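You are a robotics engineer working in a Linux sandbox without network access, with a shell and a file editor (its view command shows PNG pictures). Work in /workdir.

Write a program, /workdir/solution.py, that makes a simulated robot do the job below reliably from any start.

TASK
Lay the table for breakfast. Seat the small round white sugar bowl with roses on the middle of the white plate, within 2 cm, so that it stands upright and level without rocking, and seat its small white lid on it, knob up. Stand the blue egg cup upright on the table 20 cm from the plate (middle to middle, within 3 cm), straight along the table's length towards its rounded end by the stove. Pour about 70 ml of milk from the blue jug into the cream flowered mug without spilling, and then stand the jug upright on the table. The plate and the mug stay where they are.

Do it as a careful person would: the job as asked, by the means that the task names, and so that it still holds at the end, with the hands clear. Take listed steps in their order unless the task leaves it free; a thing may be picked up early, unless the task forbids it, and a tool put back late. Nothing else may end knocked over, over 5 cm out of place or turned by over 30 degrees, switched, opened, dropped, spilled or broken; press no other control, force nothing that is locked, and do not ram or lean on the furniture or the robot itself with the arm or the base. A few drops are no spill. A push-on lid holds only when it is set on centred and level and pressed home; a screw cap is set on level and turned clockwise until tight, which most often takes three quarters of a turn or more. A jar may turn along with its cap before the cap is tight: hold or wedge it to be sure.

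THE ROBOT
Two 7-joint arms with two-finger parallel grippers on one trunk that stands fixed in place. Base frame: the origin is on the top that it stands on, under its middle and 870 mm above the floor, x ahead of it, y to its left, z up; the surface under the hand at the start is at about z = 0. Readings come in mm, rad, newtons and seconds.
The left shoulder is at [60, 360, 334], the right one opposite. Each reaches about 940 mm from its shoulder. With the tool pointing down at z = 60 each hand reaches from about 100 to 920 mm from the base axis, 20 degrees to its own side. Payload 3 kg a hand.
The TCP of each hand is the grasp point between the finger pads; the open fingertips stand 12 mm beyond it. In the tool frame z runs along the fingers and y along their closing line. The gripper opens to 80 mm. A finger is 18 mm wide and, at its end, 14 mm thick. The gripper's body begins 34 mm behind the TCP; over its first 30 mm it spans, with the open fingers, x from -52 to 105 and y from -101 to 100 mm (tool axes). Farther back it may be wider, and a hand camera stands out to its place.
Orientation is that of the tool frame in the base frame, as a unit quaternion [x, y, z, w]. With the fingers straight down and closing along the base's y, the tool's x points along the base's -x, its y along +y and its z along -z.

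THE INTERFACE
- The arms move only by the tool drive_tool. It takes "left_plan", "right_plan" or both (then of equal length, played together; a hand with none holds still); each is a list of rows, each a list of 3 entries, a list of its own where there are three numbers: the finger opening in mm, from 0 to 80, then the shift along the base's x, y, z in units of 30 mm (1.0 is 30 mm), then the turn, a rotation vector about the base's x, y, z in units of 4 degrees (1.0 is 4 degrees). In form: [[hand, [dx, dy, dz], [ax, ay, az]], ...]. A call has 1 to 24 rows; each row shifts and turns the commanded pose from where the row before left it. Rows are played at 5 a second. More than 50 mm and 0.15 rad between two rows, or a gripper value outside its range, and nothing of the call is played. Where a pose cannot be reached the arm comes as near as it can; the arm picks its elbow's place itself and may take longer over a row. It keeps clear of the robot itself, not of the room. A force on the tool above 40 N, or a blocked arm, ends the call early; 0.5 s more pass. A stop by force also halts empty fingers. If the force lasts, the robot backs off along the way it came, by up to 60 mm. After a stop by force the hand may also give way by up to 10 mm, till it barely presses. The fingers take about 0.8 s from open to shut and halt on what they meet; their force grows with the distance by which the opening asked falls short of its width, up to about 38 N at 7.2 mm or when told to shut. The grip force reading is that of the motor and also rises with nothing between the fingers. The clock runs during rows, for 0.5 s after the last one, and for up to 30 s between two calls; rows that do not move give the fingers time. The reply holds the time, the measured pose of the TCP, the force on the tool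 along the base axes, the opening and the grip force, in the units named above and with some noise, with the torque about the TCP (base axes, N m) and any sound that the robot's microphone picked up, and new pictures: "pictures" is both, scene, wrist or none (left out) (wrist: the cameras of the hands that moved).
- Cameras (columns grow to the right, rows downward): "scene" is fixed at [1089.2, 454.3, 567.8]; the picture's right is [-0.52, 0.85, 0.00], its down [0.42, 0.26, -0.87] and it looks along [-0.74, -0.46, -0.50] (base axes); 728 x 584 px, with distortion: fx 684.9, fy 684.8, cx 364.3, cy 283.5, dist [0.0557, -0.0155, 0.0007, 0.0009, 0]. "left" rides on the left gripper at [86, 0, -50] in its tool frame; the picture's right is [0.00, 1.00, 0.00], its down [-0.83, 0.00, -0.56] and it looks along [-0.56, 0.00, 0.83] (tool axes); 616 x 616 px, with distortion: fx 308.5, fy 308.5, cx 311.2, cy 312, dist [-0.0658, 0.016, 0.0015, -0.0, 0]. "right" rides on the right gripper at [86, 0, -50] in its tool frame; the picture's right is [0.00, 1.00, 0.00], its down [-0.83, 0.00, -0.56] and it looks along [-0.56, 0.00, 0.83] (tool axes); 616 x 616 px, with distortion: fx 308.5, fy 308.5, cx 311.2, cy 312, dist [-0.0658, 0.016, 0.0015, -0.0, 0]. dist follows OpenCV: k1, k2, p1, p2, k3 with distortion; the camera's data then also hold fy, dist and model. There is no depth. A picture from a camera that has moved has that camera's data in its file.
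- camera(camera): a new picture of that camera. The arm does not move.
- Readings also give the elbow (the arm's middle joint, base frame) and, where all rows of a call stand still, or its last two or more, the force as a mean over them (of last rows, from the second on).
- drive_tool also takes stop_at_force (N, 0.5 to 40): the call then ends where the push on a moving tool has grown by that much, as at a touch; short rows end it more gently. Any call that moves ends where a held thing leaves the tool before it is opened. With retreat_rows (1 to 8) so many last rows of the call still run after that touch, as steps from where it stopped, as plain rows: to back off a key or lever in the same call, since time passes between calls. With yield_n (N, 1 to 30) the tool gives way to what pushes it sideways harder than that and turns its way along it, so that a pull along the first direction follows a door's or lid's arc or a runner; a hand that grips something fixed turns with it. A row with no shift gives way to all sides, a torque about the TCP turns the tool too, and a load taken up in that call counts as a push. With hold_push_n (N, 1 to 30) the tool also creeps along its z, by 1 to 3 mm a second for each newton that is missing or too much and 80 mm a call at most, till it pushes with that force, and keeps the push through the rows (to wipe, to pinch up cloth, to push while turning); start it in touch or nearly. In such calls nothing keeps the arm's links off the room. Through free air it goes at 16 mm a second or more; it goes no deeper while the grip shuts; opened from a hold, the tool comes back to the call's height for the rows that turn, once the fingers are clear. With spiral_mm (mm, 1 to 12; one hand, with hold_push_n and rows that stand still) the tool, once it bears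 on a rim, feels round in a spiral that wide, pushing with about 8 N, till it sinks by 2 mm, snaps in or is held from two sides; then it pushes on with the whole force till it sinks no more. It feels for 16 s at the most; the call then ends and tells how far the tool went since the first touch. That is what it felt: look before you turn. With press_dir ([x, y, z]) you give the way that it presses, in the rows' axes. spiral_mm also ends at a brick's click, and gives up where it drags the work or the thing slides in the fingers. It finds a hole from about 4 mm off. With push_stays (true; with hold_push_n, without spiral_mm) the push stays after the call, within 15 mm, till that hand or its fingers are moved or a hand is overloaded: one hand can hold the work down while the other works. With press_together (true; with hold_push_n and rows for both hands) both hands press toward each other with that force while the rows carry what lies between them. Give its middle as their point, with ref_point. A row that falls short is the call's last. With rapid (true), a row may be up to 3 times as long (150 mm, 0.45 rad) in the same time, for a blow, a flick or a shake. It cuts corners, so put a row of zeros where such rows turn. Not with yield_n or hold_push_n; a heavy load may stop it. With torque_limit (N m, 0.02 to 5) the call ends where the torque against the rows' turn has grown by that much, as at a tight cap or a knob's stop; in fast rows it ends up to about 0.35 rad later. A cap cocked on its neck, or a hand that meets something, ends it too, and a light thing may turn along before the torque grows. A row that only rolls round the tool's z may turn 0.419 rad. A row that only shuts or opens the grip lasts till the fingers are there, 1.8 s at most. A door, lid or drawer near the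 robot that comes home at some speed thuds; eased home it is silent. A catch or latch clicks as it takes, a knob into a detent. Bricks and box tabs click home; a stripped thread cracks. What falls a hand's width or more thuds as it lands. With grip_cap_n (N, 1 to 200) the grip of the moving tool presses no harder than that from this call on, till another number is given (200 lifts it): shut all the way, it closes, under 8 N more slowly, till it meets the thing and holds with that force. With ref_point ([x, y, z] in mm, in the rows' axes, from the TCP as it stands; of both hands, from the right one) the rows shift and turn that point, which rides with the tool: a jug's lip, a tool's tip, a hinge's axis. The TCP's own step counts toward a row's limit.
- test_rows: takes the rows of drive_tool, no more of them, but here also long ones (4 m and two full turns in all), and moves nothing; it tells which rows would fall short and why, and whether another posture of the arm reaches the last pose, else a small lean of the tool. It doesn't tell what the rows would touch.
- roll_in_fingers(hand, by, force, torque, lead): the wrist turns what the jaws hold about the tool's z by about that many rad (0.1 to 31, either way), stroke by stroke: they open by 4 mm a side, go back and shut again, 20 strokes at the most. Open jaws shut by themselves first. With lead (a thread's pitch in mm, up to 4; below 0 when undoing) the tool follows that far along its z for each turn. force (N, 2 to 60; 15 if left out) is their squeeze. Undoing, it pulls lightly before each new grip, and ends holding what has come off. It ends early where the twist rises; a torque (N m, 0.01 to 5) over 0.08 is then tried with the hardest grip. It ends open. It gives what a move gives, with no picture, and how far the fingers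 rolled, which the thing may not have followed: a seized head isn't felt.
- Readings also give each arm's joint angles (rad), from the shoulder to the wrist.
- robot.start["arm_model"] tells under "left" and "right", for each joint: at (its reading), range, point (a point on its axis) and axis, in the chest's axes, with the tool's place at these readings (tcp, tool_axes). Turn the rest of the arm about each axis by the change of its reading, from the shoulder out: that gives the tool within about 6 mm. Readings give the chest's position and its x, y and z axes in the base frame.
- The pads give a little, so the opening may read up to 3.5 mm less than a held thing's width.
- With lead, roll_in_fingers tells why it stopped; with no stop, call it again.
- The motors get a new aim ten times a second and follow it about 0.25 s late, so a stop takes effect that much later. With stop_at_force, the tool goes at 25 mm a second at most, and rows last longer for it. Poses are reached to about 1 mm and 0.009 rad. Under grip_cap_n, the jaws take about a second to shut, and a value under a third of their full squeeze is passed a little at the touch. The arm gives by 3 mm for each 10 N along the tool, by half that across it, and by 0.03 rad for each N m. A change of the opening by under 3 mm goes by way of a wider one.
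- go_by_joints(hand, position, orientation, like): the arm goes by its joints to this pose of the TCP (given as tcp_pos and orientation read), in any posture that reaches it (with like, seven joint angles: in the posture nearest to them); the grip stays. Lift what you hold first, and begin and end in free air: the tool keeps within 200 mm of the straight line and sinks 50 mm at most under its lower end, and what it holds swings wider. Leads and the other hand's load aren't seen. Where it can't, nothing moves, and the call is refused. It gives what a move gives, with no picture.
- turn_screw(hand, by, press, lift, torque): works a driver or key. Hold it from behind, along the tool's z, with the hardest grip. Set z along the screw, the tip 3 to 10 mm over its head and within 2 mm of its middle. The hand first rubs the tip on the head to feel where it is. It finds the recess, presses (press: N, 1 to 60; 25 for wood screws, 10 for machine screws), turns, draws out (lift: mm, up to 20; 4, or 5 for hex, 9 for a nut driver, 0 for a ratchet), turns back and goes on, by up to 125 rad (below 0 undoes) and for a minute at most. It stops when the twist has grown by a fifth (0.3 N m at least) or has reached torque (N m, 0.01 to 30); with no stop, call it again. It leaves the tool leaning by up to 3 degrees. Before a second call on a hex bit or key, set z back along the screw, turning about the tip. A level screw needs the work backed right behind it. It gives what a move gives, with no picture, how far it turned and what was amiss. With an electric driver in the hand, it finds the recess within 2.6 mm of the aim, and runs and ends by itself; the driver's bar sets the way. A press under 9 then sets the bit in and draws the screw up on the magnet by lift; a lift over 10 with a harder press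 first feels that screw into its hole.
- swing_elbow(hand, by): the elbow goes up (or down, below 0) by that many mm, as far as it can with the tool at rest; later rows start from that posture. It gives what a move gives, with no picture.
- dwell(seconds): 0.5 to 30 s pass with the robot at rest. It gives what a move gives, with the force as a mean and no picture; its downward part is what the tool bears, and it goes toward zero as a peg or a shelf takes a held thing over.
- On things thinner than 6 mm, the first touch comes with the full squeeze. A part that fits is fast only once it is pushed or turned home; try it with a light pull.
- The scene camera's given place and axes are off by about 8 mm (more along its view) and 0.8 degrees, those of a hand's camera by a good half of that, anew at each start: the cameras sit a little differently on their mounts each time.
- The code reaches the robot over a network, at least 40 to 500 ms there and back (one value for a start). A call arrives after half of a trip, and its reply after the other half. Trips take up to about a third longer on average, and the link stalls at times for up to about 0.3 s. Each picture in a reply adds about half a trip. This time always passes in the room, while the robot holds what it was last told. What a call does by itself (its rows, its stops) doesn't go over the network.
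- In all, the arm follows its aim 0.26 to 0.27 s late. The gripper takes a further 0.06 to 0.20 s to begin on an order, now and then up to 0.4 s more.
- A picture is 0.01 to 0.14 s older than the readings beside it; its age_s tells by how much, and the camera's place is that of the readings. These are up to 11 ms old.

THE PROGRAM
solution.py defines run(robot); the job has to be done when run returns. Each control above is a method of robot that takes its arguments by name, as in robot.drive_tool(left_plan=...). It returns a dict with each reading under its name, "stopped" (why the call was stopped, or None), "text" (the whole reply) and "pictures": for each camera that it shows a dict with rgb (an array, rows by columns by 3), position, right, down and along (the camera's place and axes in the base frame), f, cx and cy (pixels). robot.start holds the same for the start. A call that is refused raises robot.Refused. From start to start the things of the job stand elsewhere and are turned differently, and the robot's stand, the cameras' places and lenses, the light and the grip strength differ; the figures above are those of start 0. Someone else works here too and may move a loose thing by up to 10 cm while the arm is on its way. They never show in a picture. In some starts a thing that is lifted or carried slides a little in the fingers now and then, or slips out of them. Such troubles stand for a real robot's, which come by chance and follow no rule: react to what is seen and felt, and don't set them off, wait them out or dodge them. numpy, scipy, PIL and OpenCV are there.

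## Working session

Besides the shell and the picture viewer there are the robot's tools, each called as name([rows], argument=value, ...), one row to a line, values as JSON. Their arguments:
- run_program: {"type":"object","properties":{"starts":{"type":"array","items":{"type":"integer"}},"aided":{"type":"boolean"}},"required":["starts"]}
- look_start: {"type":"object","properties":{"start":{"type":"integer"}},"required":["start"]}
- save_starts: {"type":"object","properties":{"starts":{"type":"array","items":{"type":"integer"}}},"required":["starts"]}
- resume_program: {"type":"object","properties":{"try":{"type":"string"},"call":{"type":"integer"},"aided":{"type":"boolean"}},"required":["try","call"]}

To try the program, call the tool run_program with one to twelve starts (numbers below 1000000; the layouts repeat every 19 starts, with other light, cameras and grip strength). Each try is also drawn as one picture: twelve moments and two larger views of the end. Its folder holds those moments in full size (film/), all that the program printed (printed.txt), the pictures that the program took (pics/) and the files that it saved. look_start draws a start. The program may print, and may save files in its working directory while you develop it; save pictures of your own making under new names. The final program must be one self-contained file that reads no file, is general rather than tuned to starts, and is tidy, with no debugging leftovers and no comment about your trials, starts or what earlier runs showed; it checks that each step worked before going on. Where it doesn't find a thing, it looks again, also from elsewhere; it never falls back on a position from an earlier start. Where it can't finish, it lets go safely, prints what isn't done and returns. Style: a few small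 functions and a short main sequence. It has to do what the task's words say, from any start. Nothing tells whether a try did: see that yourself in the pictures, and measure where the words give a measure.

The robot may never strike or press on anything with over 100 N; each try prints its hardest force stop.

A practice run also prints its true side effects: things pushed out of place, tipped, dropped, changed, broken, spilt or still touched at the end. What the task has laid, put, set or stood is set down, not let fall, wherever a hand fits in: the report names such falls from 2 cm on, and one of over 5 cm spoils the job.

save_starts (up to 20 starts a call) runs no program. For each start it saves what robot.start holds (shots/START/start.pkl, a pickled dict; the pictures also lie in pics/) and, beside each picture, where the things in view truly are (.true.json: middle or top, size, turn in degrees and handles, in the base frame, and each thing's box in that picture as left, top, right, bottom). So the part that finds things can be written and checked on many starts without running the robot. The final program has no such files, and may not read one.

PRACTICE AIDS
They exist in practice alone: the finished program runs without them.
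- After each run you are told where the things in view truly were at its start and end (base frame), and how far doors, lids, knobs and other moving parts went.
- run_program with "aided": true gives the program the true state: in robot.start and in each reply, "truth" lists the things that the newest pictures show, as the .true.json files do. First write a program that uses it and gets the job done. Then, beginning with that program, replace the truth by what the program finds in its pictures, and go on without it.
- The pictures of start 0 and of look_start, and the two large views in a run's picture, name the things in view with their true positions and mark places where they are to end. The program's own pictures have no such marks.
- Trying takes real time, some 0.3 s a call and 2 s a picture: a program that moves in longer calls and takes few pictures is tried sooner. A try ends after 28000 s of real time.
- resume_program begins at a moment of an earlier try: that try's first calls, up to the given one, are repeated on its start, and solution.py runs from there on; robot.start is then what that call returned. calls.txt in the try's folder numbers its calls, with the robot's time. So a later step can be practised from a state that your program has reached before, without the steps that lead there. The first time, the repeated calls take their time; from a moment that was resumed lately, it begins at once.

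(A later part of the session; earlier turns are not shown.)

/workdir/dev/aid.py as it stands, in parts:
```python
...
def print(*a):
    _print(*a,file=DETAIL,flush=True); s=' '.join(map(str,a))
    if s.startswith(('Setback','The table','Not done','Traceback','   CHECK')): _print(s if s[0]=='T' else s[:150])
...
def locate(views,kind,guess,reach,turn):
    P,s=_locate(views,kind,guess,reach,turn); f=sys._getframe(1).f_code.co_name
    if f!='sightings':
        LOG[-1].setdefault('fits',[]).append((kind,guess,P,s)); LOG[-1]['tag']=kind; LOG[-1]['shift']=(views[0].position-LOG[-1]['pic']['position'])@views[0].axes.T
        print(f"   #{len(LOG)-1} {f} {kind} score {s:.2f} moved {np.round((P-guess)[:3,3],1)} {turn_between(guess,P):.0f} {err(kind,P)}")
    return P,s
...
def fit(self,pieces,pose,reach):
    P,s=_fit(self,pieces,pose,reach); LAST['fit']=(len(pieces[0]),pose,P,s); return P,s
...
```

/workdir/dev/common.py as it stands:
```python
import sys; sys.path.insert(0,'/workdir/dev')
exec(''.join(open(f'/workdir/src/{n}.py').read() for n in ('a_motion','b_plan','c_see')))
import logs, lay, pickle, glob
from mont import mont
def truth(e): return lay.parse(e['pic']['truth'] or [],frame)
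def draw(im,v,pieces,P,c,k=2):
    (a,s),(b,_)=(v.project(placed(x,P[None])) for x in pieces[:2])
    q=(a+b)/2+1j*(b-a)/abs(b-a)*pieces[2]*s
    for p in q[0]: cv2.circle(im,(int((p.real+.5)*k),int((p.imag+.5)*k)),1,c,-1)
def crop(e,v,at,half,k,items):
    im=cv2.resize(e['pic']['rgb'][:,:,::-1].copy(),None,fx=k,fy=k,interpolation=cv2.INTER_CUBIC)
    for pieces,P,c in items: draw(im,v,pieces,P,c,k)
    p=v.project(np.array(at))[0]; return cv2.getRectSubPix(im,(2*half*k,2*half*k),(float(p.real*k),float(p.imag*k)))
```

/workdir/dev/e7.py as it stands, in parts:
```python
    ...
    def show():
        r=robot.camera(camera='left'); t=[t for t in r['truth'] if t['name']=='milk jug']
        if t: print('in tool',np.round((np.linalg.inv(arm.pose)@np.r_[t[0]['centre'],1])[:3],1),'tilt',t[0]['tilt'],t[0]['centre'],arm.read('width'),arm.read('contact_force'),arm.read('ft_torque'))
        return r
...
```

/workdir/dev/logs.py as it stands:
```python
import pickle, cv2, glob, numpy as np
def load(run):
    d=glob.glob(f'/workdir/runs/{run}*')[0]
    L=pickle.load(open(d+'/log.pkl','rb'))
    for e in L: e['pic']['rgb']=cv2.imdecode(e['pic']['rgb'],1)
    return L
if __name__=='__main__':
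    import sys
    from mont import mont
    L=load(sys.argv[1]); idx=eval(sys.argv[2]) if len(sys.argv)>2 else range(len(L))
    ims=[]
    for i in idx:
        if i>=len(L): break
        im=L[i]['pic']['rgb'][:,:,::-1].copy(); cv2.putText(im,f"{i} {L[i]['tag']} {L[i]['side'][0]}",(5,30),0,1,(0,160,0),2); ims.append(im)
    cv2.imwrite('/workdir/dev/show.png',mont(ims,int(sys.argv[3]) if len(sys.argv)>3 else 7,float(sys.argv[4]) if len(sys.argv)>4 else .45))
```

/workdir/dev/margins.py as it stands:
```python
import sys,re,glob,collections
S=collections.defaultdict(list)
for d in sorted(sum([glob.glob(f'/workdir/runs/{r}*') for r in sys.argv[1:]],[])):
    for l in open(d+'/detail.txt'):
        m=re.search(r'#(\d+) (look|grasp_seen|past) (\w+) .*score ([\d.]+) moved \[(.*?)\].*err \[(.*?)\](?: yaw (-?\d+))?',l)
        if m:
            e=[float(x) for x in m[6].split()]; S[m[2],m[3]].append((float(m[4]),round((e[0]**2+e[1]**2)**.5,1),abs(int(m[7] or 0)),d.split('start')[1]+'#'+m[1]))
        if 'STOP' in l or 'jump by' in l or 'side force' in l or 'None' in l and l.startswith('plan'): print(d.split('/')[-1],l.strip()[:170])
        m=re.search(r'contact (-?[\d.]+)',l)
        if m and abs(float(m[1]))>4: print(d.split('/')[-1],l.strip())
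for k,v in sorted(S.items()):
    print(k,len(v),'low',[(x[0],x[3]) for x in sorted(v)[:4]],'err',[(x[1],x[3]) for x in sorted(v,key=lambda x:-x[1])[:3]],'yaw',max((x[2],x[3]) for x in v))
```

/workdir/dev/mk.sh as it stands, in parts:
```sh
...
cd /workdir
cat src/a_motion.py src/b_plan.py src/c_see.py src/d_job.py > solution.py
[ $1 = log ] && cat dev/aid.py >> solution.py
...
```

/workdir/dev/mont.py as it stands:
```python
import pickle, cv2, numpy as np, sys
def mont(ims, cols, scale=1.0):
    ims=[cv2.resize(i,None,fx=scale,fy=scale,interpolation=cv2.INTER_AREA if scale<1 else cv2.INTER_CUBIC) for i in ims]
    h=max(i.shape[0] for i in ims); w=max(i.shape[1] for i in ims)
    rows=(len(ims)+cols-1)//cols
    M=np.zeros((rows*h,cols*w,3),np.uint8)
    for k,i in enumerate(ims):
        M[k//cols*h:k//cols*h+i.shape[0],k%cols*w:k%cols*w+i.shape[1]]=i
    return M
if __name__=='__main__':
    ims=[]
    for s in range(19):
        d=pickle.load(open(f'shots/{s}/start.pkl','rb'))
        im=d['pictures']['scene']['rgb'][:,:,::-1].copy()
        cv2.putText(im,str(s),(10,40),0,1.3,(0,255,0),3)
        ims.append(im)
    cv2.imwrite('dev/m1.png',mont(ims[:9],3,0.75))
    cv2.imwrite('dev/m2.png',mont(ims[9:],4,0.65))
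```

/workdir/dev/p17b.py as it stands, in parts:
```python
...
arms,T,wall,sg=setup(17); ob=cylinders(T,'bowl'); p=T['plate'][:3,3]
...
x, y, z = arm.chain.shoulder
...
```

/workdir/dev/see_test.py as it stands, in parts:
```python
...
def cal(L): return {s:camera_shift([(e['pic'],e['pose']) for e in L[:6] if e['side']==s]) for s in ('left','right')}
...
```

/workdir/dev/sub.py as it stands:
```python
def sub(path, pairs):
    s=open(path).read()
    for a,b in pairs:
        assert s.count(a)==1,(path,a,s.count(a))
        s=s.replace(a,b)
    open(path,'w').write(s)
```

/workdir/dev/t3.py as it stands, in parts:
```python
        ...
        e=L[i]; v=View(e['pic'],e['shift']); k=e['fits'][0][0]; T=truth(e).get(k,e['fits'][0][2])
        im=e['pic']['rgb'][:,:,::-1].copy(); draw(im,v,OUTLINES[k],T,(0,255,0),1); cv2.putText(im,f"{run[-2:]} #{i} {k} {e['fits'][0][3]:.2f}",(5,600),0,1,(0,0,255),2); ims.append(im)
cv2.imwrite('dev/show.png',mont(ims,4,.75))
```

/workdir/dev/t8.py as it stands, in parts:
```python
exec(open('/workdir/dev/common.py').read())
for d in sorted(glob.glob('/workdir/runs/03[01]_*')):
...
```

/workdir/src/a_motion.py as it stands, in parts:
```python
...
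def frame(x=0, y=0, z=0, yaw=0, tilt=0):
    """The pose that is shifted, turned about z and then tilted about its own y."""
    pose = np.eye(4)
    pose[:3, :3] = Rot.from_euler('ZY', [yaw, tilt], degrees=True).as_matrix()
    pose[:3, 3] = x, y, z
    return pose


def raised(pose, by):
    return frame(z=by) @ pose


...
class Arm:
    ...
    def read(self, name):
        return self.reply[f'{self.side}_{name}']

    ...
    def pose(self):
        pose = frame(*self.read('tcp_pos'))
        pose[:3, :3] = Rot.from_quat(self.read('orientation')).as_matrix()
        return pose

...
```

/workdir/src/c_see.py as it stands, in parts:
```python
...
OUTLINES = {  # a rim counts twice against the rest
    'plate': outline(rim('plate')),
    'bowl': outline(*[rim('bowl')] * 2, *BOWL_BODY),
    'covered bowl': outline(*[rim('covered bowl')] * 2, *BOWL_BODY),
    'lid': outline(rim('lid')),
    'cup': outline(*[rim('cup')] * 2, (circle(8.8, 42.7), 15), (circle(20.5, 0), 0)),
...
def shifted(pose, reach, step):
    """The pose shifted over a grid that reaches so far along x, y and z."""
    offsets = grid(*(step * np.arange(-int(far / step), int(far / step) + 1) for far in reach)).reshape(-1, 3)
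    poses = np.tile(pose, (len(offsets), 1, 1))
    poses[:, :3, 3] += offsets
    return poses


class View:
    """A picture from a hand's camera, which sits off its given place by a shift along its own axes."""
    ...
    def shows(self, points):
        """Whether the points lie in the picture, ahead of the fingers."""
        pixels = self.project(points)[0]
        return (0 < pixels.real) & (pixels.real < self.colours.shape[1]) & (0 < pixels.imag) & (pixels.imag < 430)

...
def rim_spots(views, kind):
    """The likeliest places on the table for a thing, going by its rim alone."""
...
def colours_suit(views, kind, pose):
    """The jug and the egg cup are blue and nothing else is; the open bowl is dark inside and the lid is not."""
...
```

```bash
cd /workdir; python dev/margins.py 033; echo; grep -v poured runs/033_start67/detail.txt | grep -v '^survey' | cut -c1-150 | head -60
```

```text
033_start57 contact 4.4
033_start59 contact 11.2
033_start59 contact 8.8
033_start59 STOP stopped in row 9 (right hand): the held thing left the tool; the commanded pose is now the measured one at [ 473. -401.  101.] aim [ 276. -583.  100.] t 248.8 F [1.0
033_start59 contact 4.3
033_start61 plan 6 -> None
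033_start61 contact 5.1
033_start63 plan 15 -> None
033_start64 contact 6.7
033_start67 contact 4.9
033_start67 contact 14.0
033_start67 contact 6.5
033_start67 contact 4.9
033_start67 STOP stopped in row 14 (left hand): the held thing left the tool; the commanded pose is now the measured one at [461. 276. 178.] aim [484. 197. 177.] t 722.2 F [-0.4, 0.1
033_start69 plan 0 -> None
033_start69 contact 5.1
033_start70 contact 12.9
033_start70 STOP it fell short at [140. 154. 168.] aim [190. 154. 218.] t 300.6 F [0.9, -0.2, 0.5] w 35.7 q [1.192, 0.175, 0.222, 2.323, -0.066, 0.651, -1.681] ['right hand out of re
033_start70 STOP stopped in row 7 (left hand): the held thing left the tool; the commanded pose is now the measured one at [291.  46. 100.] aim [141. -45. 100.] t 330.9 F [-1.0, -0.4
033_start70 contact 10.8
033_start71 plan 6 -> None
033_start72 STOP stopped in row 9 (right hand): the held thing left the tool; the commanded pose is now the measured one at [ 422. -284.  113.] aim [113.  28. 177.] t 235.1 F [-0.4, 
033_start72 STOP stopped in row 12 (right hand): the held thing left the tool; the commanded pose is now the measured one at [ 320. -213.  116.] aim [132.  46. 179.] t 286.8 F [-0.2,
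033_start74 plan 6 -> None
('grasp_seen', 'bowl') 20 low [(0.0, '70#7'), (0.18, '67#23'), (0.19, '59#7'), (0.22, '67#46')] err [(14.2, '59#15'), (11.1, '70#7'), (10.8, '67#23')] yaw (16, '59#15')
('grasp_seen', 'jug') 15 low [(0.62, '72#31'), (0.63, '72#15'), (0.64, '63#17'), (0.66, '57#15')] err [(3.0, '70#38'), (2.6, '63#17'), (2.6, '67#62')] yaw (2, '75#22')
('grasp_seen', 'lid') 12 low [(0.54, '69#10'), (0.58, '57#10'), (0.6, '61#10'), (0.63, '75#17')] err [(1.5, '64#10'), (1.3, '74#10'), (1.2, '67#57')] yaw (0, '75#17')
('look', 'bowl') 34 low [(0.1, '67#38'), (0.28, '75#6'), (0.49, '59#6'), (0.54, '70#22')] err [(93.0, '67#38'), (51.8, '75#6'), (8.2, '59#14')] yaw (18, '69#6')
('look', 'cup') 26 low [(0.73, '59#20'), (0.74, '74#13'), (0.75, '74#12'), (0.8, '64#13')] err [(2.6, '71#13'), (2.5, '71#12'), (2.2, '70#28')] yaw (0, '75#20')
('look', 'jug') 25 low [(0.55, '69#15'), (0.55, '69#14'), (0.68, '75#21'), (0.7, '63#14')] err [(2.6, '70#37'), (2.1, '71#16'), (2.0, '63#14')] yaw (2, '75#21')
('look', 'lid') 24 low [(0.81, '70#27'), (0.82, '64#11'), (0.84, '72#11'), (0.85, '61#11')] err [(1.5, '64#9'), (1.4, '71#11'), (1.3, '67#56')] yaw (0, '75#18')
('past', 'bowl') 12 low [(0.86, '72#10'), (0.86, '63#10'), (0.87, '64#10'), (0.89, '74#10')] err [(1.7, '67#57'), (1.2, '61#10'), (1.1, '63#10')] yaw (6, '69#10')
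('past', 'mug') 24 low [(0.71, '69#18'), (0.73, '67#71'), (0.77, '67#72'), (0.77, '69#19')] err [(5.7, '69#19'), (3.9, '71#19'), (3.7, '67#72')] yaw (2, '75#24')
('past', 'plate') 12 low [(0.69, '72#7'), (0.79, '67#54'), (0.81, '63#7'), (0.81, '61#7')] err [(2.1, '59#15'), (1.7, '64#7'), (1.7, '74#7')] yaw (0, '75#14')

plan 174 -> #0 bowl left score 0.73 lean -25 spin -0 heights [30 30 50 50 50 50 50] to [290.  54.  50.] t 62
   #6 look bowl score 0.77 moved [ 1.4 -0.2  0. ] -0 err [-0.7  1.   0. ] yaw 0
   grip 74.4 22.4 [0.0, -1.1, 0.1] None
   #7 grasp_seen bowl score 0.26 moved [-4.3 -1.9  1.6] 0 err [-5.5 -3.2  6. ] yaw 0 TILT 3
Setback: the bowl does not sit in the fingers as it should.
   contact 4.9
plan 174 -> #2 bowl left score 0.69 lean -25 spin -0 heights [30 30 50 50 50 50 50] to [290.  54.  50.] t 140
   #14 look bowl score 0.77 moved [ 0.4 -0.6  0. ] -0 err [-0.7  0.3  0. ] yaw 0
   grip 73.3 22.7 [-0.4, 0.2, -0.4] None
   #15 grasp_seen bowl score 0.25 moved [ 4.4 -0.6 -5.6] 0 err [ 7.4 -0.9  8.3] yaw -1
Setback: the bowl does not sit in the fingers as it should.
   contact 14.0
plan 180 -> #2 bowl left score 0.69 lean -25 spin -0 heights [30 30 50 50 50 50 50] to [290.  54.  50.] t 219
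   #22 look bowl score 0.80 moved [ 0.8 -0.6  0. ] 4 err [-0.6  0.6  0. ] yaw -0
   grip 74.4 22.6 [-0.6, -0.1, 0.2] None
   #23 grasp_seen bowl score 0.18 moved [-7.4  5.9  1.9] -3 err [-8.6  6.6  7.3] yaw -4 TILT 5
Setback: the bowl does not sit in the fingers as it should.
   contact 1.3
plan 168 -> #8 bowl left score 0.54 lean -33 spin -0 heights [30 30 50 50 50 50 50] to [290.  54.  50.] t 298
   #30 look bowl score 0.75 moved [ 0.4 -1.1  0. ] -1 err [-1.8  0.4  0. ] yaw 0
   grip 75.0 22.9 [0.4, -0.9, 0.9] None
   #31 grasp_seen bowl score 0.28 moved [-1.   2.1  0.1] 0 err [-0.4  0.9  1.4] yaw 1
Setback: the bowl does not sit in the fingers as it should.
   contact 0.4
plan 174 -> #6 bowl left score 0.58 lean -33 spin -0 heights [30 30 50 50 50 50 50] to [290.  54.  50.] t 378
   #38 look bowl score 0.10 moved [13.2 22.9  0. ] 5 err [-70.   61.3   0. ] yaw 2
Setback: the bowl is not where it was.
plan 174 -> #3 bowl left score 0.66 lean -25 spin -0 heights [30 30 50 50 50 50 50] to [290.  54.  50.] t 430
   #45 look bowl score 0.77 moved [ 0.8 -0.4  0. ] 2 err [-1.4  1.   0. ] yaw -0
   grip 74.7 22.2 [0.1, 0.5, 0.0] None
   #46 grasp_seen bowl score 0.22 moved [-7.9 -5.   1.2] 0 err [-8.7 -5.8  9.5] yaw -1 TILT 6
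Setback: the bowl does not sit in the fingers as it should.
   contact 6.5
plan 192 -> #15 bowl left score 0.56 lean -25 spin -25 heights [30 30 50 50 50 50 50] to [290.  54.  50.] t 509
   #53 look bowl score 0.78 moved [0.4 0.6 0. ] 0 err [-1.1  1.6  0. ] yaw -0
   grip 76.2 22.1 [0.7, -0.9, 1.8] None
   #54 grasp_seen bowl score 0.36 moved [-1.6  2.2  2.3] 0 err [0.4 5.9 5.7] yaw -5
   #54 past plate share 0.21 score 0.79 moved [-0.6 -0.3] err [-1.4 -0.5  0. ]
   contact 4.9
   #55 look bowl score 0.75 moved [-3.1 -5.7  0. ] 6 err [-1.6  0.8  0. ] yaw 0
plan 672 -> #224 lid left score 0.69 lean 15 spin -30 heights [140 140 140 140 140 140 140] to [286.  48. 140.] t 561
   #56 look lid score 0.91 moved [1.2 0.2 0. ] 0 err [-0.3  1.3  0. ]
   grip 15.6 19.7 [0.1, -0.8, 0.7] None
   #57 grasp_seen lid score 0.65 moved [-0.5  1.4  0. ] 0 err [-1.1  0.4  0.4]
   #57 past bowl share 1.00 score 0.93 moved [0.8 0.8] err [-0.7  1.6  0. ] yaw 0
   contact -1.0
   #58 look lid score 0.86 moved [-1.8  1.2  0. ] 0 err [-0.5  0.9  0. ]
plan 936 -> #0 cup left score 0.96 lean -0 spin 180 heights [30 30 30 30 30 30 30] to [ 290. -146.   30.] t 613
   #59 look cup score 0.81 moved [ 2.3 -3.9  0. ] 0 err [ 1.1 -0.6  0. ]
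   grip 47.3 23.3 [-1.0, 1.3, 0.0] None
   contact -2.1
   #60 look cup score 0.81 moved [-0.8 -0.4  0. ] 0 err [ 0.8 -0.9  0. ]
plan 12 -> #5 jug wall left score 0.74 lean 20 spin -51 heights [30 30 30 94 94 94 94] to [509. 191.  94.] t 647
   #61 look jug score 0.80 moved [0.3 0.8 0. ] 0 err [-1.2 -0.7  0. ] yaw -1
   grip 6.2 31.2 [0.0, -2.0, -0.1] None
   #62 grasp_seen jug score 0.66 moved [-4.7 -0.8  2.1] -10 err [-2.6  0.3  3.4] yaw -1
   STOP stopped in row 14 (left hand): the held thing left the tool; the commanded pose is now the measured one at [461. 276. 178.] aim [484. 197. 177
Setback: the left arm stopped: stopped in row 14 (left hand): the held thing left the tool; the commanded pose is now the measured one.
plan 18 -> #10 jug wall right score 0.72 lean 20 spin 51 heights [30 30 94 94 94 94 94] to [492. 161.  94.] t 772
   #69 look jug score 0.79 moved [-0.8  3.1  0. ] 1 err [0.5 1.4 0. ] yaw -1
```

```bash
cd /workdir; for s in 59 70 72 75; do echo == $s; grep -v poured runs/033_start$s/detail.txt | grep -v '^survey' | cut -c1-140 | grep -vE 'past|contact -?0|cup score' ; done
```

```text
== 59
plan 130 -> #0 bowl right score 0.21 lean -33 spin 180 heights [140 140 140 140 140 140 140] to [ 277. -378.  140.] t 60
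   #6 look bowl score 0.49 moved [-6.7 -8.8  0. ] -8 err [-4.2 -6.9  0. ] yaw -0
   grip 74.7 22.3 [-0.3, 0.6, 0.5] None
   #7 grasp_seen bowl score 0.19 moved [-4.9 -4.6 -0.4] 0 err [ 0.1 -4.7 13.6] yaw -0 TILT 11
Setback: the bowl does not sit in the fingers as it should.
   contact 11.2
plan 127 -> #0 bowl right score 0.21 lean -33 spin 180 heights [140 140 140 140 140 140 140] to [ 277. -378.  140.] t 142
   #14 look bowl score 0.58 moved [-6.2 -8.6  0. ] -1 err [-4.4 -6.9  0. ] yaw 6
   grip 73.9 21.8 [0.2, 0.6, 0.2] None
   #15 grasp_seen bowl score 0.34 moved [3.5 2.1 6.3] 11 err [14.2 -0.3 10.7] yaw 16 TILT 3
   contact 8.8
   #16 look bowl score 0.61 moved [-10.6   1.9   0. ] -12 err [ 3.8 -0.7  0. ] yaw 4
plan 171 -> #1 lid right score 0.14 lean 33 spin 180 heights [ 30  50 114 114 114 114 114] to [ 266. -380.  114.] t 194
   #17 look lid score 0.91 moved [-0.8 -0.2  0. ] 0 err [-0.3  0.2  0. ]
   grip 3.6 23.2 [1.5, -0.7, 3.2] None
   #18 grasp_seen lid score 0.76 moved [-3.9 -0.3 -1.1] 0 err [0.3 0.2 0.6]
   #19 look lid score 0.89 moved [0. 0. 0.] 0 err [-0.3  0.2  0. ]
plan 414 -> #50 cup right score 0.73 lean 15 spin -150 heights [30 50 50 50 50 50 50] to [ 276. -582.   50.] t 237
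   grip 46.9 23.1 [0.1, -0.3, 0.5] None
   STOP stopped in row 9 (right hand): the held thing left the tool; the commanded pose is now the measured one at [ 473. -401.  101.] aim [
Setback: the right arm stopped: stopped in row 9 (right hand): the held thing left the tool; the commanded pose is now the measured one.
plan 414 -> #106 cup right score 0.68 lean -25 spin -60 heights [30 30 30 30 30 50 50] to [ 277. -578.   50.] t 298
   grip 46.7 22.8 [-0.7, 0.9, 0.1] None
plan 6 -> #4 jug wall left score 0.50 lean 20 spin 51 heights [30 30 30 30 94 94 94] to [ 424. -117.   94.] t 340
   #29 look jug score 0.77 moved [-0.8 -0.5  0. ] -1 err [0.2 1.3 0. ] yaw -0
   grip 6.4 35.6 [-0.9, 0.8, 0.8] None
   #30 grasp_seen jug score 0.68 moved [-0.2 -3.2  0.8] 1 err [-0.4 -2.4  3. ] yaw 2
   CHECK full 3.595 end 2.880 -> 69.1 ml
   contact 4.3
The table is laid.
== 70
plan 325 -> #0 bowl right score 0.56 lean -25 spin 155 heights [30 30 50 50 50 50 50] to [140. 155.  50.] t 61
   #6 look bowl score 0.55 moved [1.6 1.  0. ] 0 err [0.3 1.1 0. ] yaw -5
   grip 75.1 23.4 [-0.4, -0.1, -0.5] None
   #7 grasp_seen bowl score 0.00 moved [ 9.4 -4.9 -2.1] 8 err [ 9.5 -5.7 14.5] yaw -3
Setback: the bowl does not sit in the fingers as it should.
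   contact 12.9
plan 344 -> #0 bowl right score 0.53 lean -25 spin 155 heights [30 30 50 50 50 50 50] to [140. 155.  50.] t 142
   #14 look bowl score 0.57 moved [0.8 0.2 0. ] 7 err [-0.3  0.1  0. ] yaw 2
   grip 76.4 21.3 [-0.5, -1.1, 3.9] None
   #15 grasp_seen bowl score 0.26 moved [3.5 2.6 2.6] -5 err [4.9 2.4 4.7] yaw -3
Setback: the bowl does not sit in the fingers as it should.
   contact 2.2
plan 349 -> #33 bowl right score 0.29 lean -33 spin 130 heights [30 30 50 50 50 50 50] to [140. 155.  50.] t 221
   #22 look bowl score 0.54 moved [1.3 1.7 0. ] 8 err [0.2 1.2 0. ] yaw 4
   grip 75.1 21.4 [-0.2, 0.0, -0.2] None
   #23 grasp_seen bowl score 0.31 moved [-3.9 -1.1 -3.1] -7 err [ 2.3  0.5 -0.4] yaw 0
   #24 look bowl score 0.66 moved [-2.3 -0.8  0. ] 0 err [-0.6  0.2  0. ] yaw 1
plan 605 -> #41 lid right score 0.71 lean -0 spin -0 heights [ 30  30  30  92 114 114 114] to [138. 154. 114.] t 272
   #25 look lid score 0.89 moved [ 0.8 -0.4  0. ] 0 err [-0.4  0.   0. ]
   grip 15.7 20.9 [0.3, 0.4, -0.5] None
   #26 grasp_seen lid score 0.65 moved [-1.1 -0.6  0.1] 0 err [-0.7 -0.8  0.2]
   #27 look lid score 0.81 moved [ 0.6 -0.2  0. ] 0 err [-0.4 -0.2  0. ]
   STOP it fell short at [140. 154. 168.] aim [190. 154. 218.] t 300.6 F [0.9, -0.2, 0.5] w 35.7 q [1.192, 0.175, 0.222, 2.323, -0.066, 0.65
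plan 819 -> #2 cup left score 0.88 lean -0 spin 60 heights [30 50 50 50 50 50 50] to [141. -45.  50.] t 320
   grip 47.0 24.1 [0.4, 0.3, 0.1] None
   STOP stopped in row 7 (left hand): the held thing left the tool; the commanded pose is now the measured one at [291.  46. 100.] aim [141.
Setback: the left arm stopped: stopped in row 7 (left hand): the held thing left the tool; the commanded pose is now the measured one.
plan 822 -> #24 cup right score 0.78 lean -15 spin -0 heights [30 50 50 50 50 50 50] to [140. -44.  50.] t 384
   grip 46.9 21.3 [0.4, -0.5, 0.2] None
plan 12 -> #0 jug wall left score 0.68 lean 20 spin -51 heights [30 30 94 94 94 94 94] to [348. 471.  94.] t 421
   #37 look jug score 0.75 moved [-0.5 -1.1  0. ] 0 err [-2.6 -0.3  0. ] yaw -2
   grip 6.4 33.2 [0.7, -0.4, 0.5] None
   #38 grasp_seen jug score 0.75 moved [-4.3 -1.5  2.8] -6 err [-2.9 -0.8  3.8] yaw -1
   CHECK full 3.570 end 2.900 -> 67.1 ml
   contact 10.8
Setback: not seen standing: jug.
The table is laid.
== 72
plan 354 -> #0 bowl left score 0.94 lean -0 spin -0 heights [30 30 30 50 50 50 50] to [408.   2.  50.] t 53
   #6 look bowl score 0.76 moved [ 1.3 -0.9  0. ] 6 err [-0.3 -0.6  0. ] yaw 8
   grip 75.3 26.0 [0.4, -1.1, 0.2] None
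   #7 grasp_seen bowl score 0.77 moved [-0.7 -0.2 -0.7] 1 err [-1.4  0.4  0.7] yaw 5
   #8 look bowl score 0.71 moved [-1.4  0.7  0. ] 0 err [-2.2  1.3  0. ] yaw 5
plan 552 -> #0 lid right score 0.89 lean -0 spin 180 heights [ 30  30  50 114 114 114 114] to [407.   2. 114.] t 96
   #9 look lid score 0.87 moved [-0.2 -2.   0. ] 0 err [ 0. -0.  0.]
   grip 15.6 26.3 [0.1, 0.3, -0.3] None
   #10 grasp_seen lid score 0.67 moved [-0.8  0.3  0.3] 0 err [-0.5  0.7  1.1]
   #11 look lid score 0.84 moved [0.4 0.2 0. ] 0 err [-0.5  0.4  0. ]
plan 708 -> #0 cup right score 0.93 lean -0 spin 180 heights [30 50 50 50 50 50 30] to [408. 202.  30.] t 135
   grip 48.2 26.2 [-0.2, 0.2, -0.7] None
plan 12 -> #0 jug wall right score 0.61 lean 20 spin -51 heights [ 30  30  30 114 114 114  94] to [139.  21.  94.] t 164
   #14 look jug score 0.71 moved [ 3.7 -0.3  0. ] 0 err [-0.1 -0.4  0. ] yaw 0
   grip 6.3 25.6 [0.7, 1.3, -0.7] None
   #15 grasp_seen jug score 0.63 moved [0.6 0.8 2.5] 0 err [0.1 0.2 1.4] yaw 0
   STOP stopped in row 9 (right hand): the held thing left the tool; the commanded pose is now the measured one at [ 422. -284.  113.] aim [
Setback: the right arm stopped: stopped in row 9 (right hand): the held thing left the tool; the commanded pose is now the measured one.
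plan 18 -> #0 jug wall right score 0.71 lean 20 spin -51 heights [30 30 30 94 94 94 94] to [154.  29.  94.] t 276
   #22 look jug score 0.71 moved [5.  2.4 0. ] -0 err [ 0.2 -0.1  0. ] yaw 1
   grip 6.5 25.8 [-1.4, -1.2, 0.2] None
   #23 grasp_seen jug score 0.68 moved [0.  1.1 0.2] 0 err [-0.5 -0.   2.5] yaw -1
   STOP stopped in row 12 (right hand): the held thing left the tool; the commanded pose is now the measured one at [ 320. -213.  116.] aim 
Setback: the right arm stopped: stopped in row 12 (right hand): the held thing left the tool; the commanded pose is now the measured one.
plan 24 -> #8 jug wall right score 0.60 lean 20 spin -51 heights [140 140 140 140 140 140 140] to [143.  24. 140.] t 329
   #30 look jug score 0.74 moved [ 1.6 -0.8  0. ] 0 err [0.1 0.1 0. ] yaw -1
   grip 6.5 26.2 [-0.1, 0.2, -0.5] None
   #31 grasp_seen jug score 0.62 moved [-0.4  1.1  1.3] 0 err [-0.   0.2  1. ] yaw 0
   CHECK full 3.565 end 2.905 -> 66.6 ml
   contact 4.0
The table is laid.
== 75
plan 461 -> #0 bowl left score 0.93 lean -0 spin 180 heights [50 50 50 50 50 50 50] to [330. -68.  50.] t 55
   #6 look bowl score 0.28 moved [  1.4 -13.3   0. ] 5 err [-29.7  42.4   0. ] yaw 10
Setback: the bowl is not where it was.
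plan 414 -> #0 bowl left score 0.92 lean -0 spin 180 heights [72 72 72 50 50 50 50] to [330. -68.  50.] t 100
   #13 look bowl score 0.65 moved [-1.9  0.9  0. ] 0 err [-0.2  1.4  0. ] yaw 0
   grip 72.8 22.7 [-0.2, -0.4, -0.2] None
   #14 grasp_seen bowl score 0.69 moved [-0.2  1.3  0.4] 0 err [-1.   1.7  0.6] yaw 0
   #15 look bowl score 0.66 moved [ 1.2 -1.6  0. ] 0 err [0.4 0.8 0. ] yaw 0
plan 636 -> #73 lid right score 0.80 lean -0 spin 150 heights [ 30  30  50 114 114 114 114] to [330. -70. 114.] t 138
   #16 look lid score 0.94 moved [-1.5  1.3  0. ] 0 err [0.5 0.2 0. ]
   grip 3.5 23.1 [-0.6, 0.5, 0.2] stopped in row 1 (right hand): the force on the tool passed its limit at 40 N (the readings are from after
   #17 grasp_seen lid score 0.63 moved [-0.3  0.5  0.1] 0 err [-0.6 -0.9  0.7]
   #18 look lid score 0.88 moved [0.2 1.3 0. ] 0 err [0.4 0.1 0. ]
plan 844 -> #4 cup left score 0.88 lean -0 spin 30 heights [30 30 30 30 50 50 50] to [ 333. -269.   50.] t 184
   grip 48.0 23.0 [0.0, -0.3, 0.7] None
plan 12 -> #1 jug wall left score 0.66 lean 20 spin 51 heights [30 30 30 30 94 94 94] to [276.  65.  94.] t 220
   #21 look jug score 0.68 moved [ 0.8 -3.2  0. ] -0 err [ 0.3 -1.6  0. ] yaw 2
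   grip 6.7 23.3 [-1.0, 0.3, -0.6] None
   #22 grasp_seen jug score 0.70 moved [ 0.2 -0.7 -0.2] 0 err [0.2 0.4 1.1] yaw 2
   CHECK full 3.555 end 2.840 -> 73.1 ml
   contact 1.1
The table is laid.
```

```bash
cd /workdir; grep -E "grip 3.5|STOP" runs/033_start75/detail.txt runs/033_start70/detail.txt | cut -c1-700; grep -h "grip" runs/03[0-3]*/printed.txt runs/033*/detail.txt | awk '$2<17 && ($2>7 || $2<5) {print $2,$4,$5,$6}' | sort -n | tr '\n' ';'; echo; grep survey runs/033_start70/detail.txt | cut -c1-60; cat > dev/t7.py <<'E'
exec(open('/workdir/dev/common.py').read())
ims=[]
for run,idx,k in (('033_start59',(6,7,14,15),'bowl'),('033_start70',(7,23),'bowl'),('033_start67',(15,31),'bowl'),('033_start75',(16,17),'lid')):
  L=logs.load(run)
  for i in idx:
    e=L[i]; v=View(e['pic'],e['shift']); T=truth(e); _,g,P,s=e['fits'][0]
    im=e['pic']['rgb'][:,:,::-1].copy(); draw(im,v,OUTLINES[k],T[k],(0,200,0),1); draw(im,v,OUTLINES[k],P,(0,0,255),1); cv2.putText(im,f'{run[-2:]} #{i}',(5,30),0,1,(0,160,0),2); ims.append(im)
cv2.imwrite('dev/show.png',mont(ims,4,0.65))
E
python dev/t7.py
```

```text
runs/033_start75/detail.txt:   grip 3.5 23.1 [-0.6, 0.5, 0.2] stopped in row 1 (right hand): the force on the tool passed its limit at 40 N (the readings are from after the stop); the commanded pose is now the measured one
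runs/033_start70/detail.txt:   STOP it fell short at [140. 154. 168.] aim [190. 154. 218.] t 300.6 F [0.9, -0.2, 0.5] w 35.7 q [1.192, 0.175, 0.222, 2.323, -0.066, 0.651, -1.681] ['right hand out of reach, approached as far as the arm can: row 1 (row 1: the arm would meet the other arm; short by 8.0 mm and 0.0 rad)', "right joints allow a turn about the tool's z of: [3.84, -0.524]"]
runs/033_start70/detail.txt:   STOP stopped in row 7 (left hand): the held thing left the tool; the commanded pose is now the measured one at [291.  46. 100.] aim [141. -45. 100.] t 330.9 F [-1.0, -0.4, 0.1] w 6.9 q [0.52, 0.066, 0.398, 2.756, -0.099, 0.326, -1.346] ["left joints allow a turn about the tool's z of: [2.269, -3.491]", 'stopped in row 7 (left hand): the held thing left the tool; the commanded pose is now the measured one']
3.3 [0.3, 0.2, 4.6];3.4 [-0.2, 0.5, -0.5];3.4 [-0.5, -0.1, 2.9];3.5 [-0.3, -0.4, 0.2];3.5 [-0.6, 0.5, 0.2];3.6 [-0.1, -0.8, 1.1];3.6 [-0.7, -0.2, 2.5];3.6 [-0.8, -0.2, 3.3];3.6 [0.0, 0.6, 1.8];3.6 [1.5, -0.7, 3.2];13.7 [-0.6, 0.4, -0.3];14.6 [-0.9, 0.0, 0.0];15.2 [0.5, 0.9, -0.5];15.2 [0.6, 0.1, -0.2];15.4 [-0.5, -0.1, 0.6];15.4 [0.2, -0.3, 0.3];15.5 [-0.9, -0.7, 0.3];15.5 [0.6, 0.0, 0.9];15.5 [1.4, 0.5, 0.2];15.6 [-0.3, -0.6, 0.8];15.6 [0.0, -1.1, 0.5];15.6 [0.1, -0.8, 0.7];15.6 [0.1, 0.3, -0.3];15.7 [-0.1, -0.3, 0.8];15.7 [0.0, 0.5, 0.6];15.7 [0.3, 0.4, -0.5];15.8 [-0.2, 0.0, -0.2];15.8 [0.6, 0.2, -0.1];15.8 [0.6, 0.5, -0.4];
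survey #0 t 24 plate err [-2.3  0.4  0. ] | jug err [-2.1  1
survey #8 t 113 plate err [-2.1  0.4  0. ] | jug err [-2.8  
survey #16 t 194 plate err [-1.9  0.3  0. ] | jug err [-3.5 
survey #29 t 356 plate err [-1.9  0.5  0. ] | jug err [-2.  
survey #41 t 737 plate err [-1.9  0.7  0. ] | cup err [-1.5 
survey #47 t 766 plate err [-2.2  0.7  0. ] | jug err [-0.  
```

View /workdir/dev/show.png

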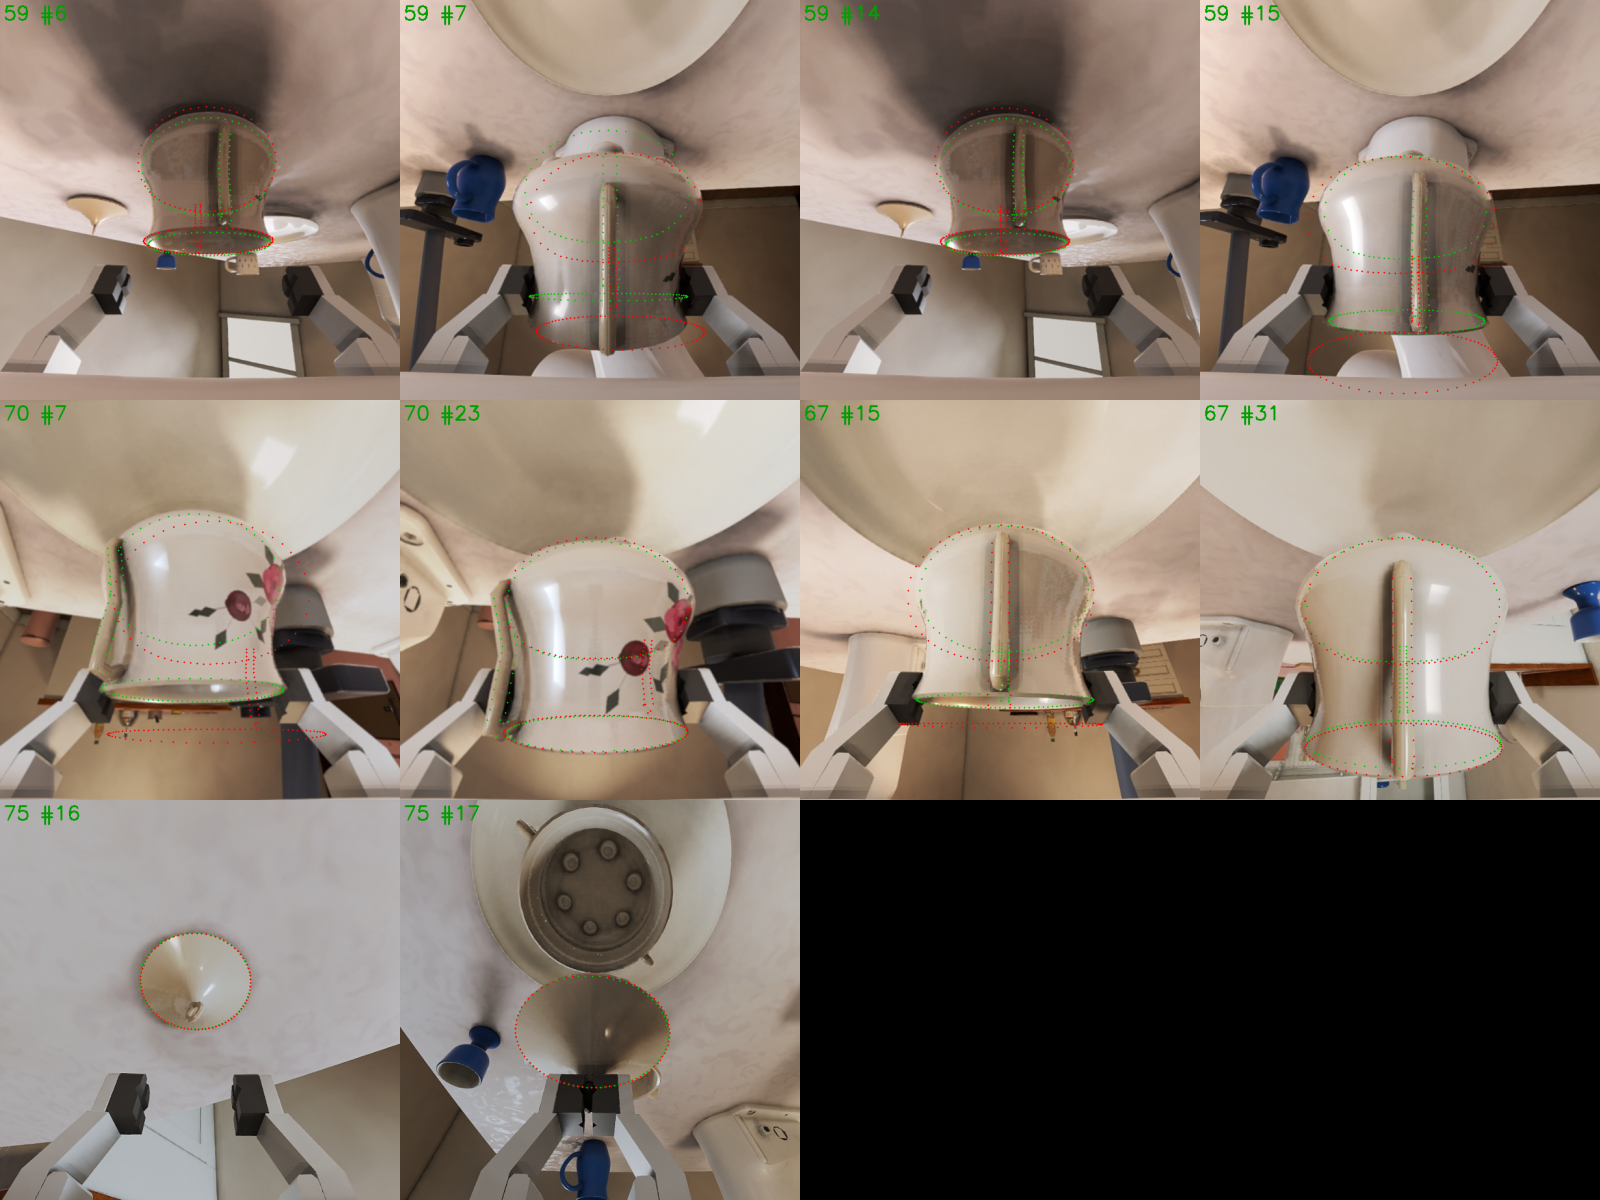

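```bash
cd /workdir; cat > dev/t7.py <<'E'
exec(open('/workdir/dev/common.py').read())
from see_test import cal
L=logs.load('033_start70'); S=cal(L); ims=[]
for a in (0,41):
    E=L[a:a+6]; V=[View(e['pic'],S[e['side']]) for e in E]; T={}
    for e in E: T.update(truth(e))
    print(np.round(rim_spots(V,'jug')),T['jug'][:2,3])
    seen=[v for v in V if v.shows(raised(T['jug'],50)[:3,3])]
    P,s=locate(seen,'jug',frame(*T['jug'][:2,3]),(8,8,0),180); print(len(seen),s,colours_suit(seen,'jug',P),[round(v.fit(OUTLINES['jug'],T['jug'],(8,8,0))[1],2) for v in seen])
    for e in E[:3]: ims.append(e['pic']['rgb'][:,:,::-1].copy())
cv2.imwrite('dev/show.png',mont(ims,3,0.7))
E
python dev/t7.py
```

```text
[[ 232 -150]
 [ 356  410]
 [ 288  582]
 [  50   56]
 [ 340   98]] [288.9 582.6]
3 0.7447361553956144 True [np.float64(0.72), np.float64(0.77), np.float64(0.1)]
[[356 412]
 [274 554]
 [164 -64]
 [ 48   0]
 [ 40 -60]] [268. 574.]
3 0.7167202133068751 True [np.float64(0.71), np.float64(0.72), np.float64(0.13)]
```

View /workdir/dev/show.png

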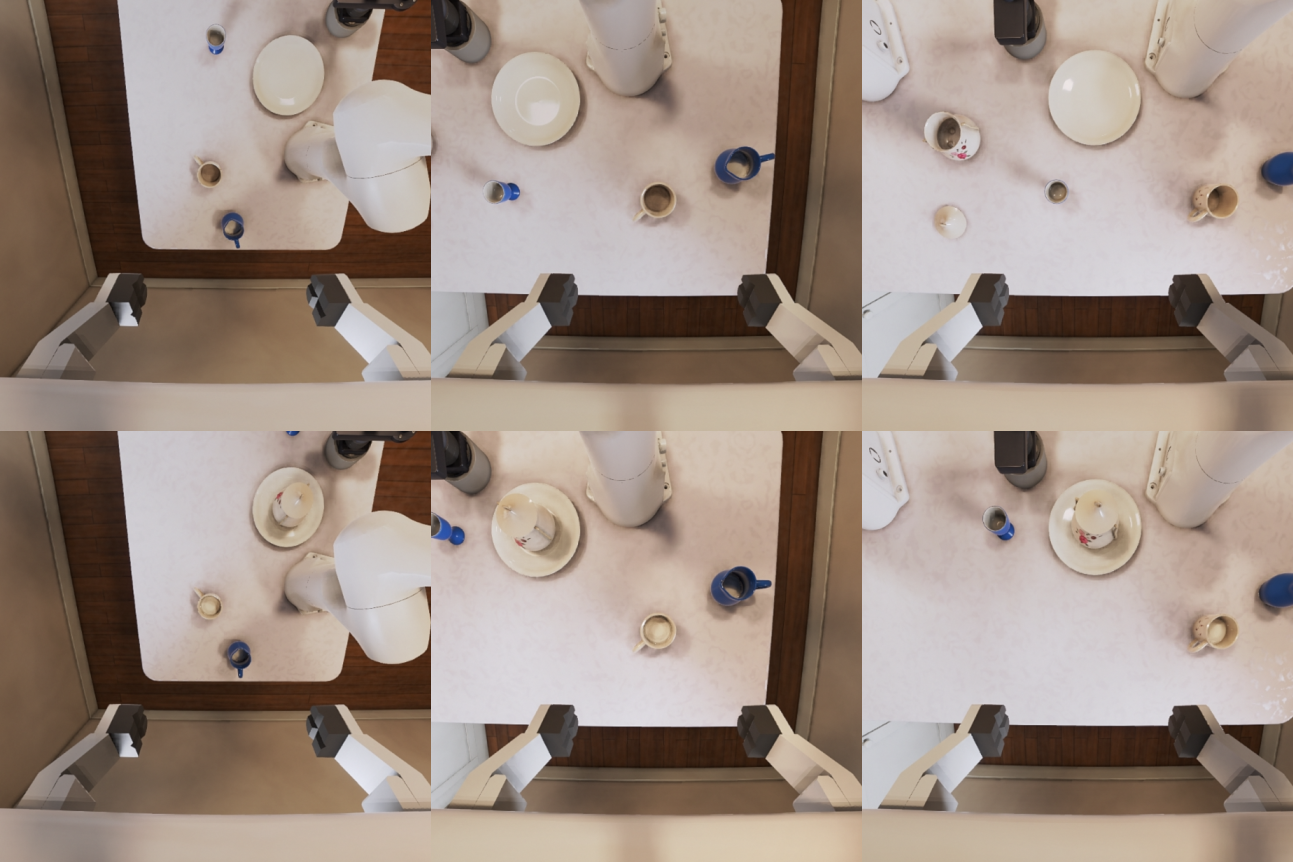

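```bash
cd /workdir; python - <<'E'
import sys; sys.path.insert(0,'dev')
from sub import sub
sub('src/c_see.py',[('''    """The pose shifted over a grid that reaches so far along x, y and z."""''','''    """The pose shifted over a grid that reaches so far along its own x, y and z."""'''),
("    poses[:, :3, 3] += offsets\n","    poses[:, :3, 3] += offsets @ pose[:3, :3].T\n")])
E
cat > dev/t9.py <<'E'
exec(open('/workdir/dev/common.py').read())
import time
np.set_printoptions(precision=1,suppress=True)
for d in sorted(sum([glob.glob(f'/workdir/runs/{r}*') for r in sys.argv[1:]],[])):
    L=logs.load(d.split('/')[-1]); out=d[-2:]; t0=time.time()
    for i,e in enumerate(L):
        if e['width']<10 and e['tag'] in ('jug','mug past'):
            t=[t for t in e['pic']['truth'] if t['name']=='milk jug']
            if not t: continue
            c=np.array(t[0]['centre']); v=View(e['pic'],e['shift'])
            if e['tag']=='jug':
                G=np.linalg.inv(e['fits'][0][1])@e['pose']
            P0=e['pose']@np.linalg.inv(G)
            P,s=locate([v],'jug',P0,(8,8,16),10); G=np.linalg.inv(P)@e['pose']
            f=lambda P: P[:3,:3].T@((P@(-19,0,50,1))[:3]-c)
            out+=f" | {s:.2f} {f(P0)}>{f(P)} t{t[0]['tilt']-np.degrees(np.arccos(min(1,P[2,2]))):.0f}"
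    print(out,round(time.time()-t0),flush=True)
E
python dev/t9.py 033 032_start47 031_start38
```

```text
38 | 0.65 [ 0.8 -0.5  1.4]>[-0.3  0.1  0.5] t0 | 0.65 [-1.1  0.6  0.2]>[-0.9  2.1  1.3] t0 | 0.67 [-0.1  1.1  0.9]>[-0.9  0.7  0.5] t-0 | 0.66 [-1.2  0.6 -0.3]>[-0.6 -0.2 -0.9] t1 8
47 | 0.68 [0.8 1.4 1.2]>[0.4 1.3 0.3] t1 | 0.54 [-2.   4.7  3.6]>[-0.1  4.4 -1.4] t-1 | 0.54 [-0.   4.1 -2.3]>[-3.4  4.8 -1.8] t-1 4
57 | 0.66 [ 0.3 -0.7  0.9]>[-1.2 -1.8 -0.6] t1 | 0.65 [-0.6 -1.7 -0.4]>[ 1.1 -1.5 -0.2] t1 | 0.68 [ 0.5 -2.  -0.8]>[ 0.1 -1.2  0.4] t1 | 0.68 [ 0.6 -1.7  0.5]>[-0.  -2.2  0. ] t1 6
59 | 0.68 [ 0.6 -1.6  0.3]>[0.2 1.3 1.1] t0 | 0.63 [-1.  -0.6  3.3]>[-1.  -1.8  1.4] t-1 | 0.66 [-1.6 -2.1  1. ]>[ 0.5 -4.6 -1.4] t-1 4
61 | 0.70 [0.4 1.5 0.9]>[ 1.3  1.3 -0.6] t1 | 0.67 [ 1.6  1.  -1. ]>[ 0.7  2.2 -1.7] t-0 | 0.66 [-0.1  2.9 -1.4]>[-0.7  0.3  1. ] t0 5
63 | 0.63 [ 0.9 -1.8  0.9]>[-0.9 -2.2 -0.5] t1 | 0.61 [-1.4 -1.3  0.4]>[-1.4 -2.6 -0.6] t0 | 0.62 [-0.8 -3.4 -1.2]>[-0.8 -2.8 -0.8] t-0 | 0.62 [-1.6 -2.6 -0.9]>[-1.2 -2.6 -0.9] t1 7
64 | 0.69 [ 0.5 -1.4  0.3]>[-0.6 -1.1  1. ] t1 | 0.67 [-0.3 -0.6  0.7]>[ 0.8 -1.1  0.5] t1 | 0.66 [ 0.7 -1.7  0.3]>[ 0.  -1.   0.7] t0 3
67 | 0.66 [-1.  -0.4  0.3]>[-0.2 -2.1  2.4] t1 | 0.70 [ 0.1  0.5 -1. ]>[-1.8  1.7 -0.1] t1 | 0.65 [-2.6  1.2  0. ]>[-1.8  1.   0. ] t-0 | 0.67 [-1.2  1.4 -0. ]>[-1.2  1.4  0.2] t-0 7
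69 | 0.68 [ 0.1 -1.2  0. ]>[-1.6  1.5  1.7] t-0 | 0.59 [-2.9 -0.9  4.3]>[-1.9 -0.4  0.7] t-1 | 0.59 [-1.5 -0.5  1. ]>[-0.7 -1.3  0.2] t-2 4
70 | 0.75 [-0.3 -0.1  0.1]>[ 0.6 -2.4  2.7] t1 | 0.73 [ 1.  -2.5  3.4]>[ 0.4 -2.5  2.8] t0 | 0.74 [-0.2 -2.3  2.6]>[-1.1 -0.5  0.9] t-0 5
71 | 0.68 [ 0.2 -2.1  0.5]>[-1.8 -1.  -0.1] t1 | 0.70 [-2.  -0.6  0.1]>[-1.1  2.2  0.8] t1 | 0.71 [-1.   2.3  0.8]>[-1.5  2.1  0.8] t0 5
72 | 0.63 [ 0.5  0.8 -1.1]>[ 0.7  1.6 -1.1] t-0 | 0.68 [0.8 1.4 0.3]>[0.8 0.3 0.6] t1 | 0.64 [-0.   1.1 -0.3]>[ 0.6  1.4 -0.5] t-0 | 0.66 [ 0.9  1.2 -0.8]>[-0.7  0.1 -0.2] t0 | 0.65 [-0.5  0.3 -0. ]>[ 0.1  1.1 -0.5] t0 9
74 | 0.69 [0.5 1.  1.5]>[-0.3  0.4  1.3] t1 | 0.64 [-0.9  0.5  0.7]>[-0.7  0.7  0.4] t-0 | 0.65 [-0.4 -0.   0.3]>[-0.9  0.2 -0.1] t0 4
75 | 0.70 [ 0.7 -1.7  0.3]>[ 0.2 -1.1  0.3] t1 | 0.68 [-0.2 -1.7  0. ]>[0.7 1.1 1.6] t-0 | 0.66 [0.7 0.9 2.2]>[ 0.  -1.5  0.7] t0 5
```

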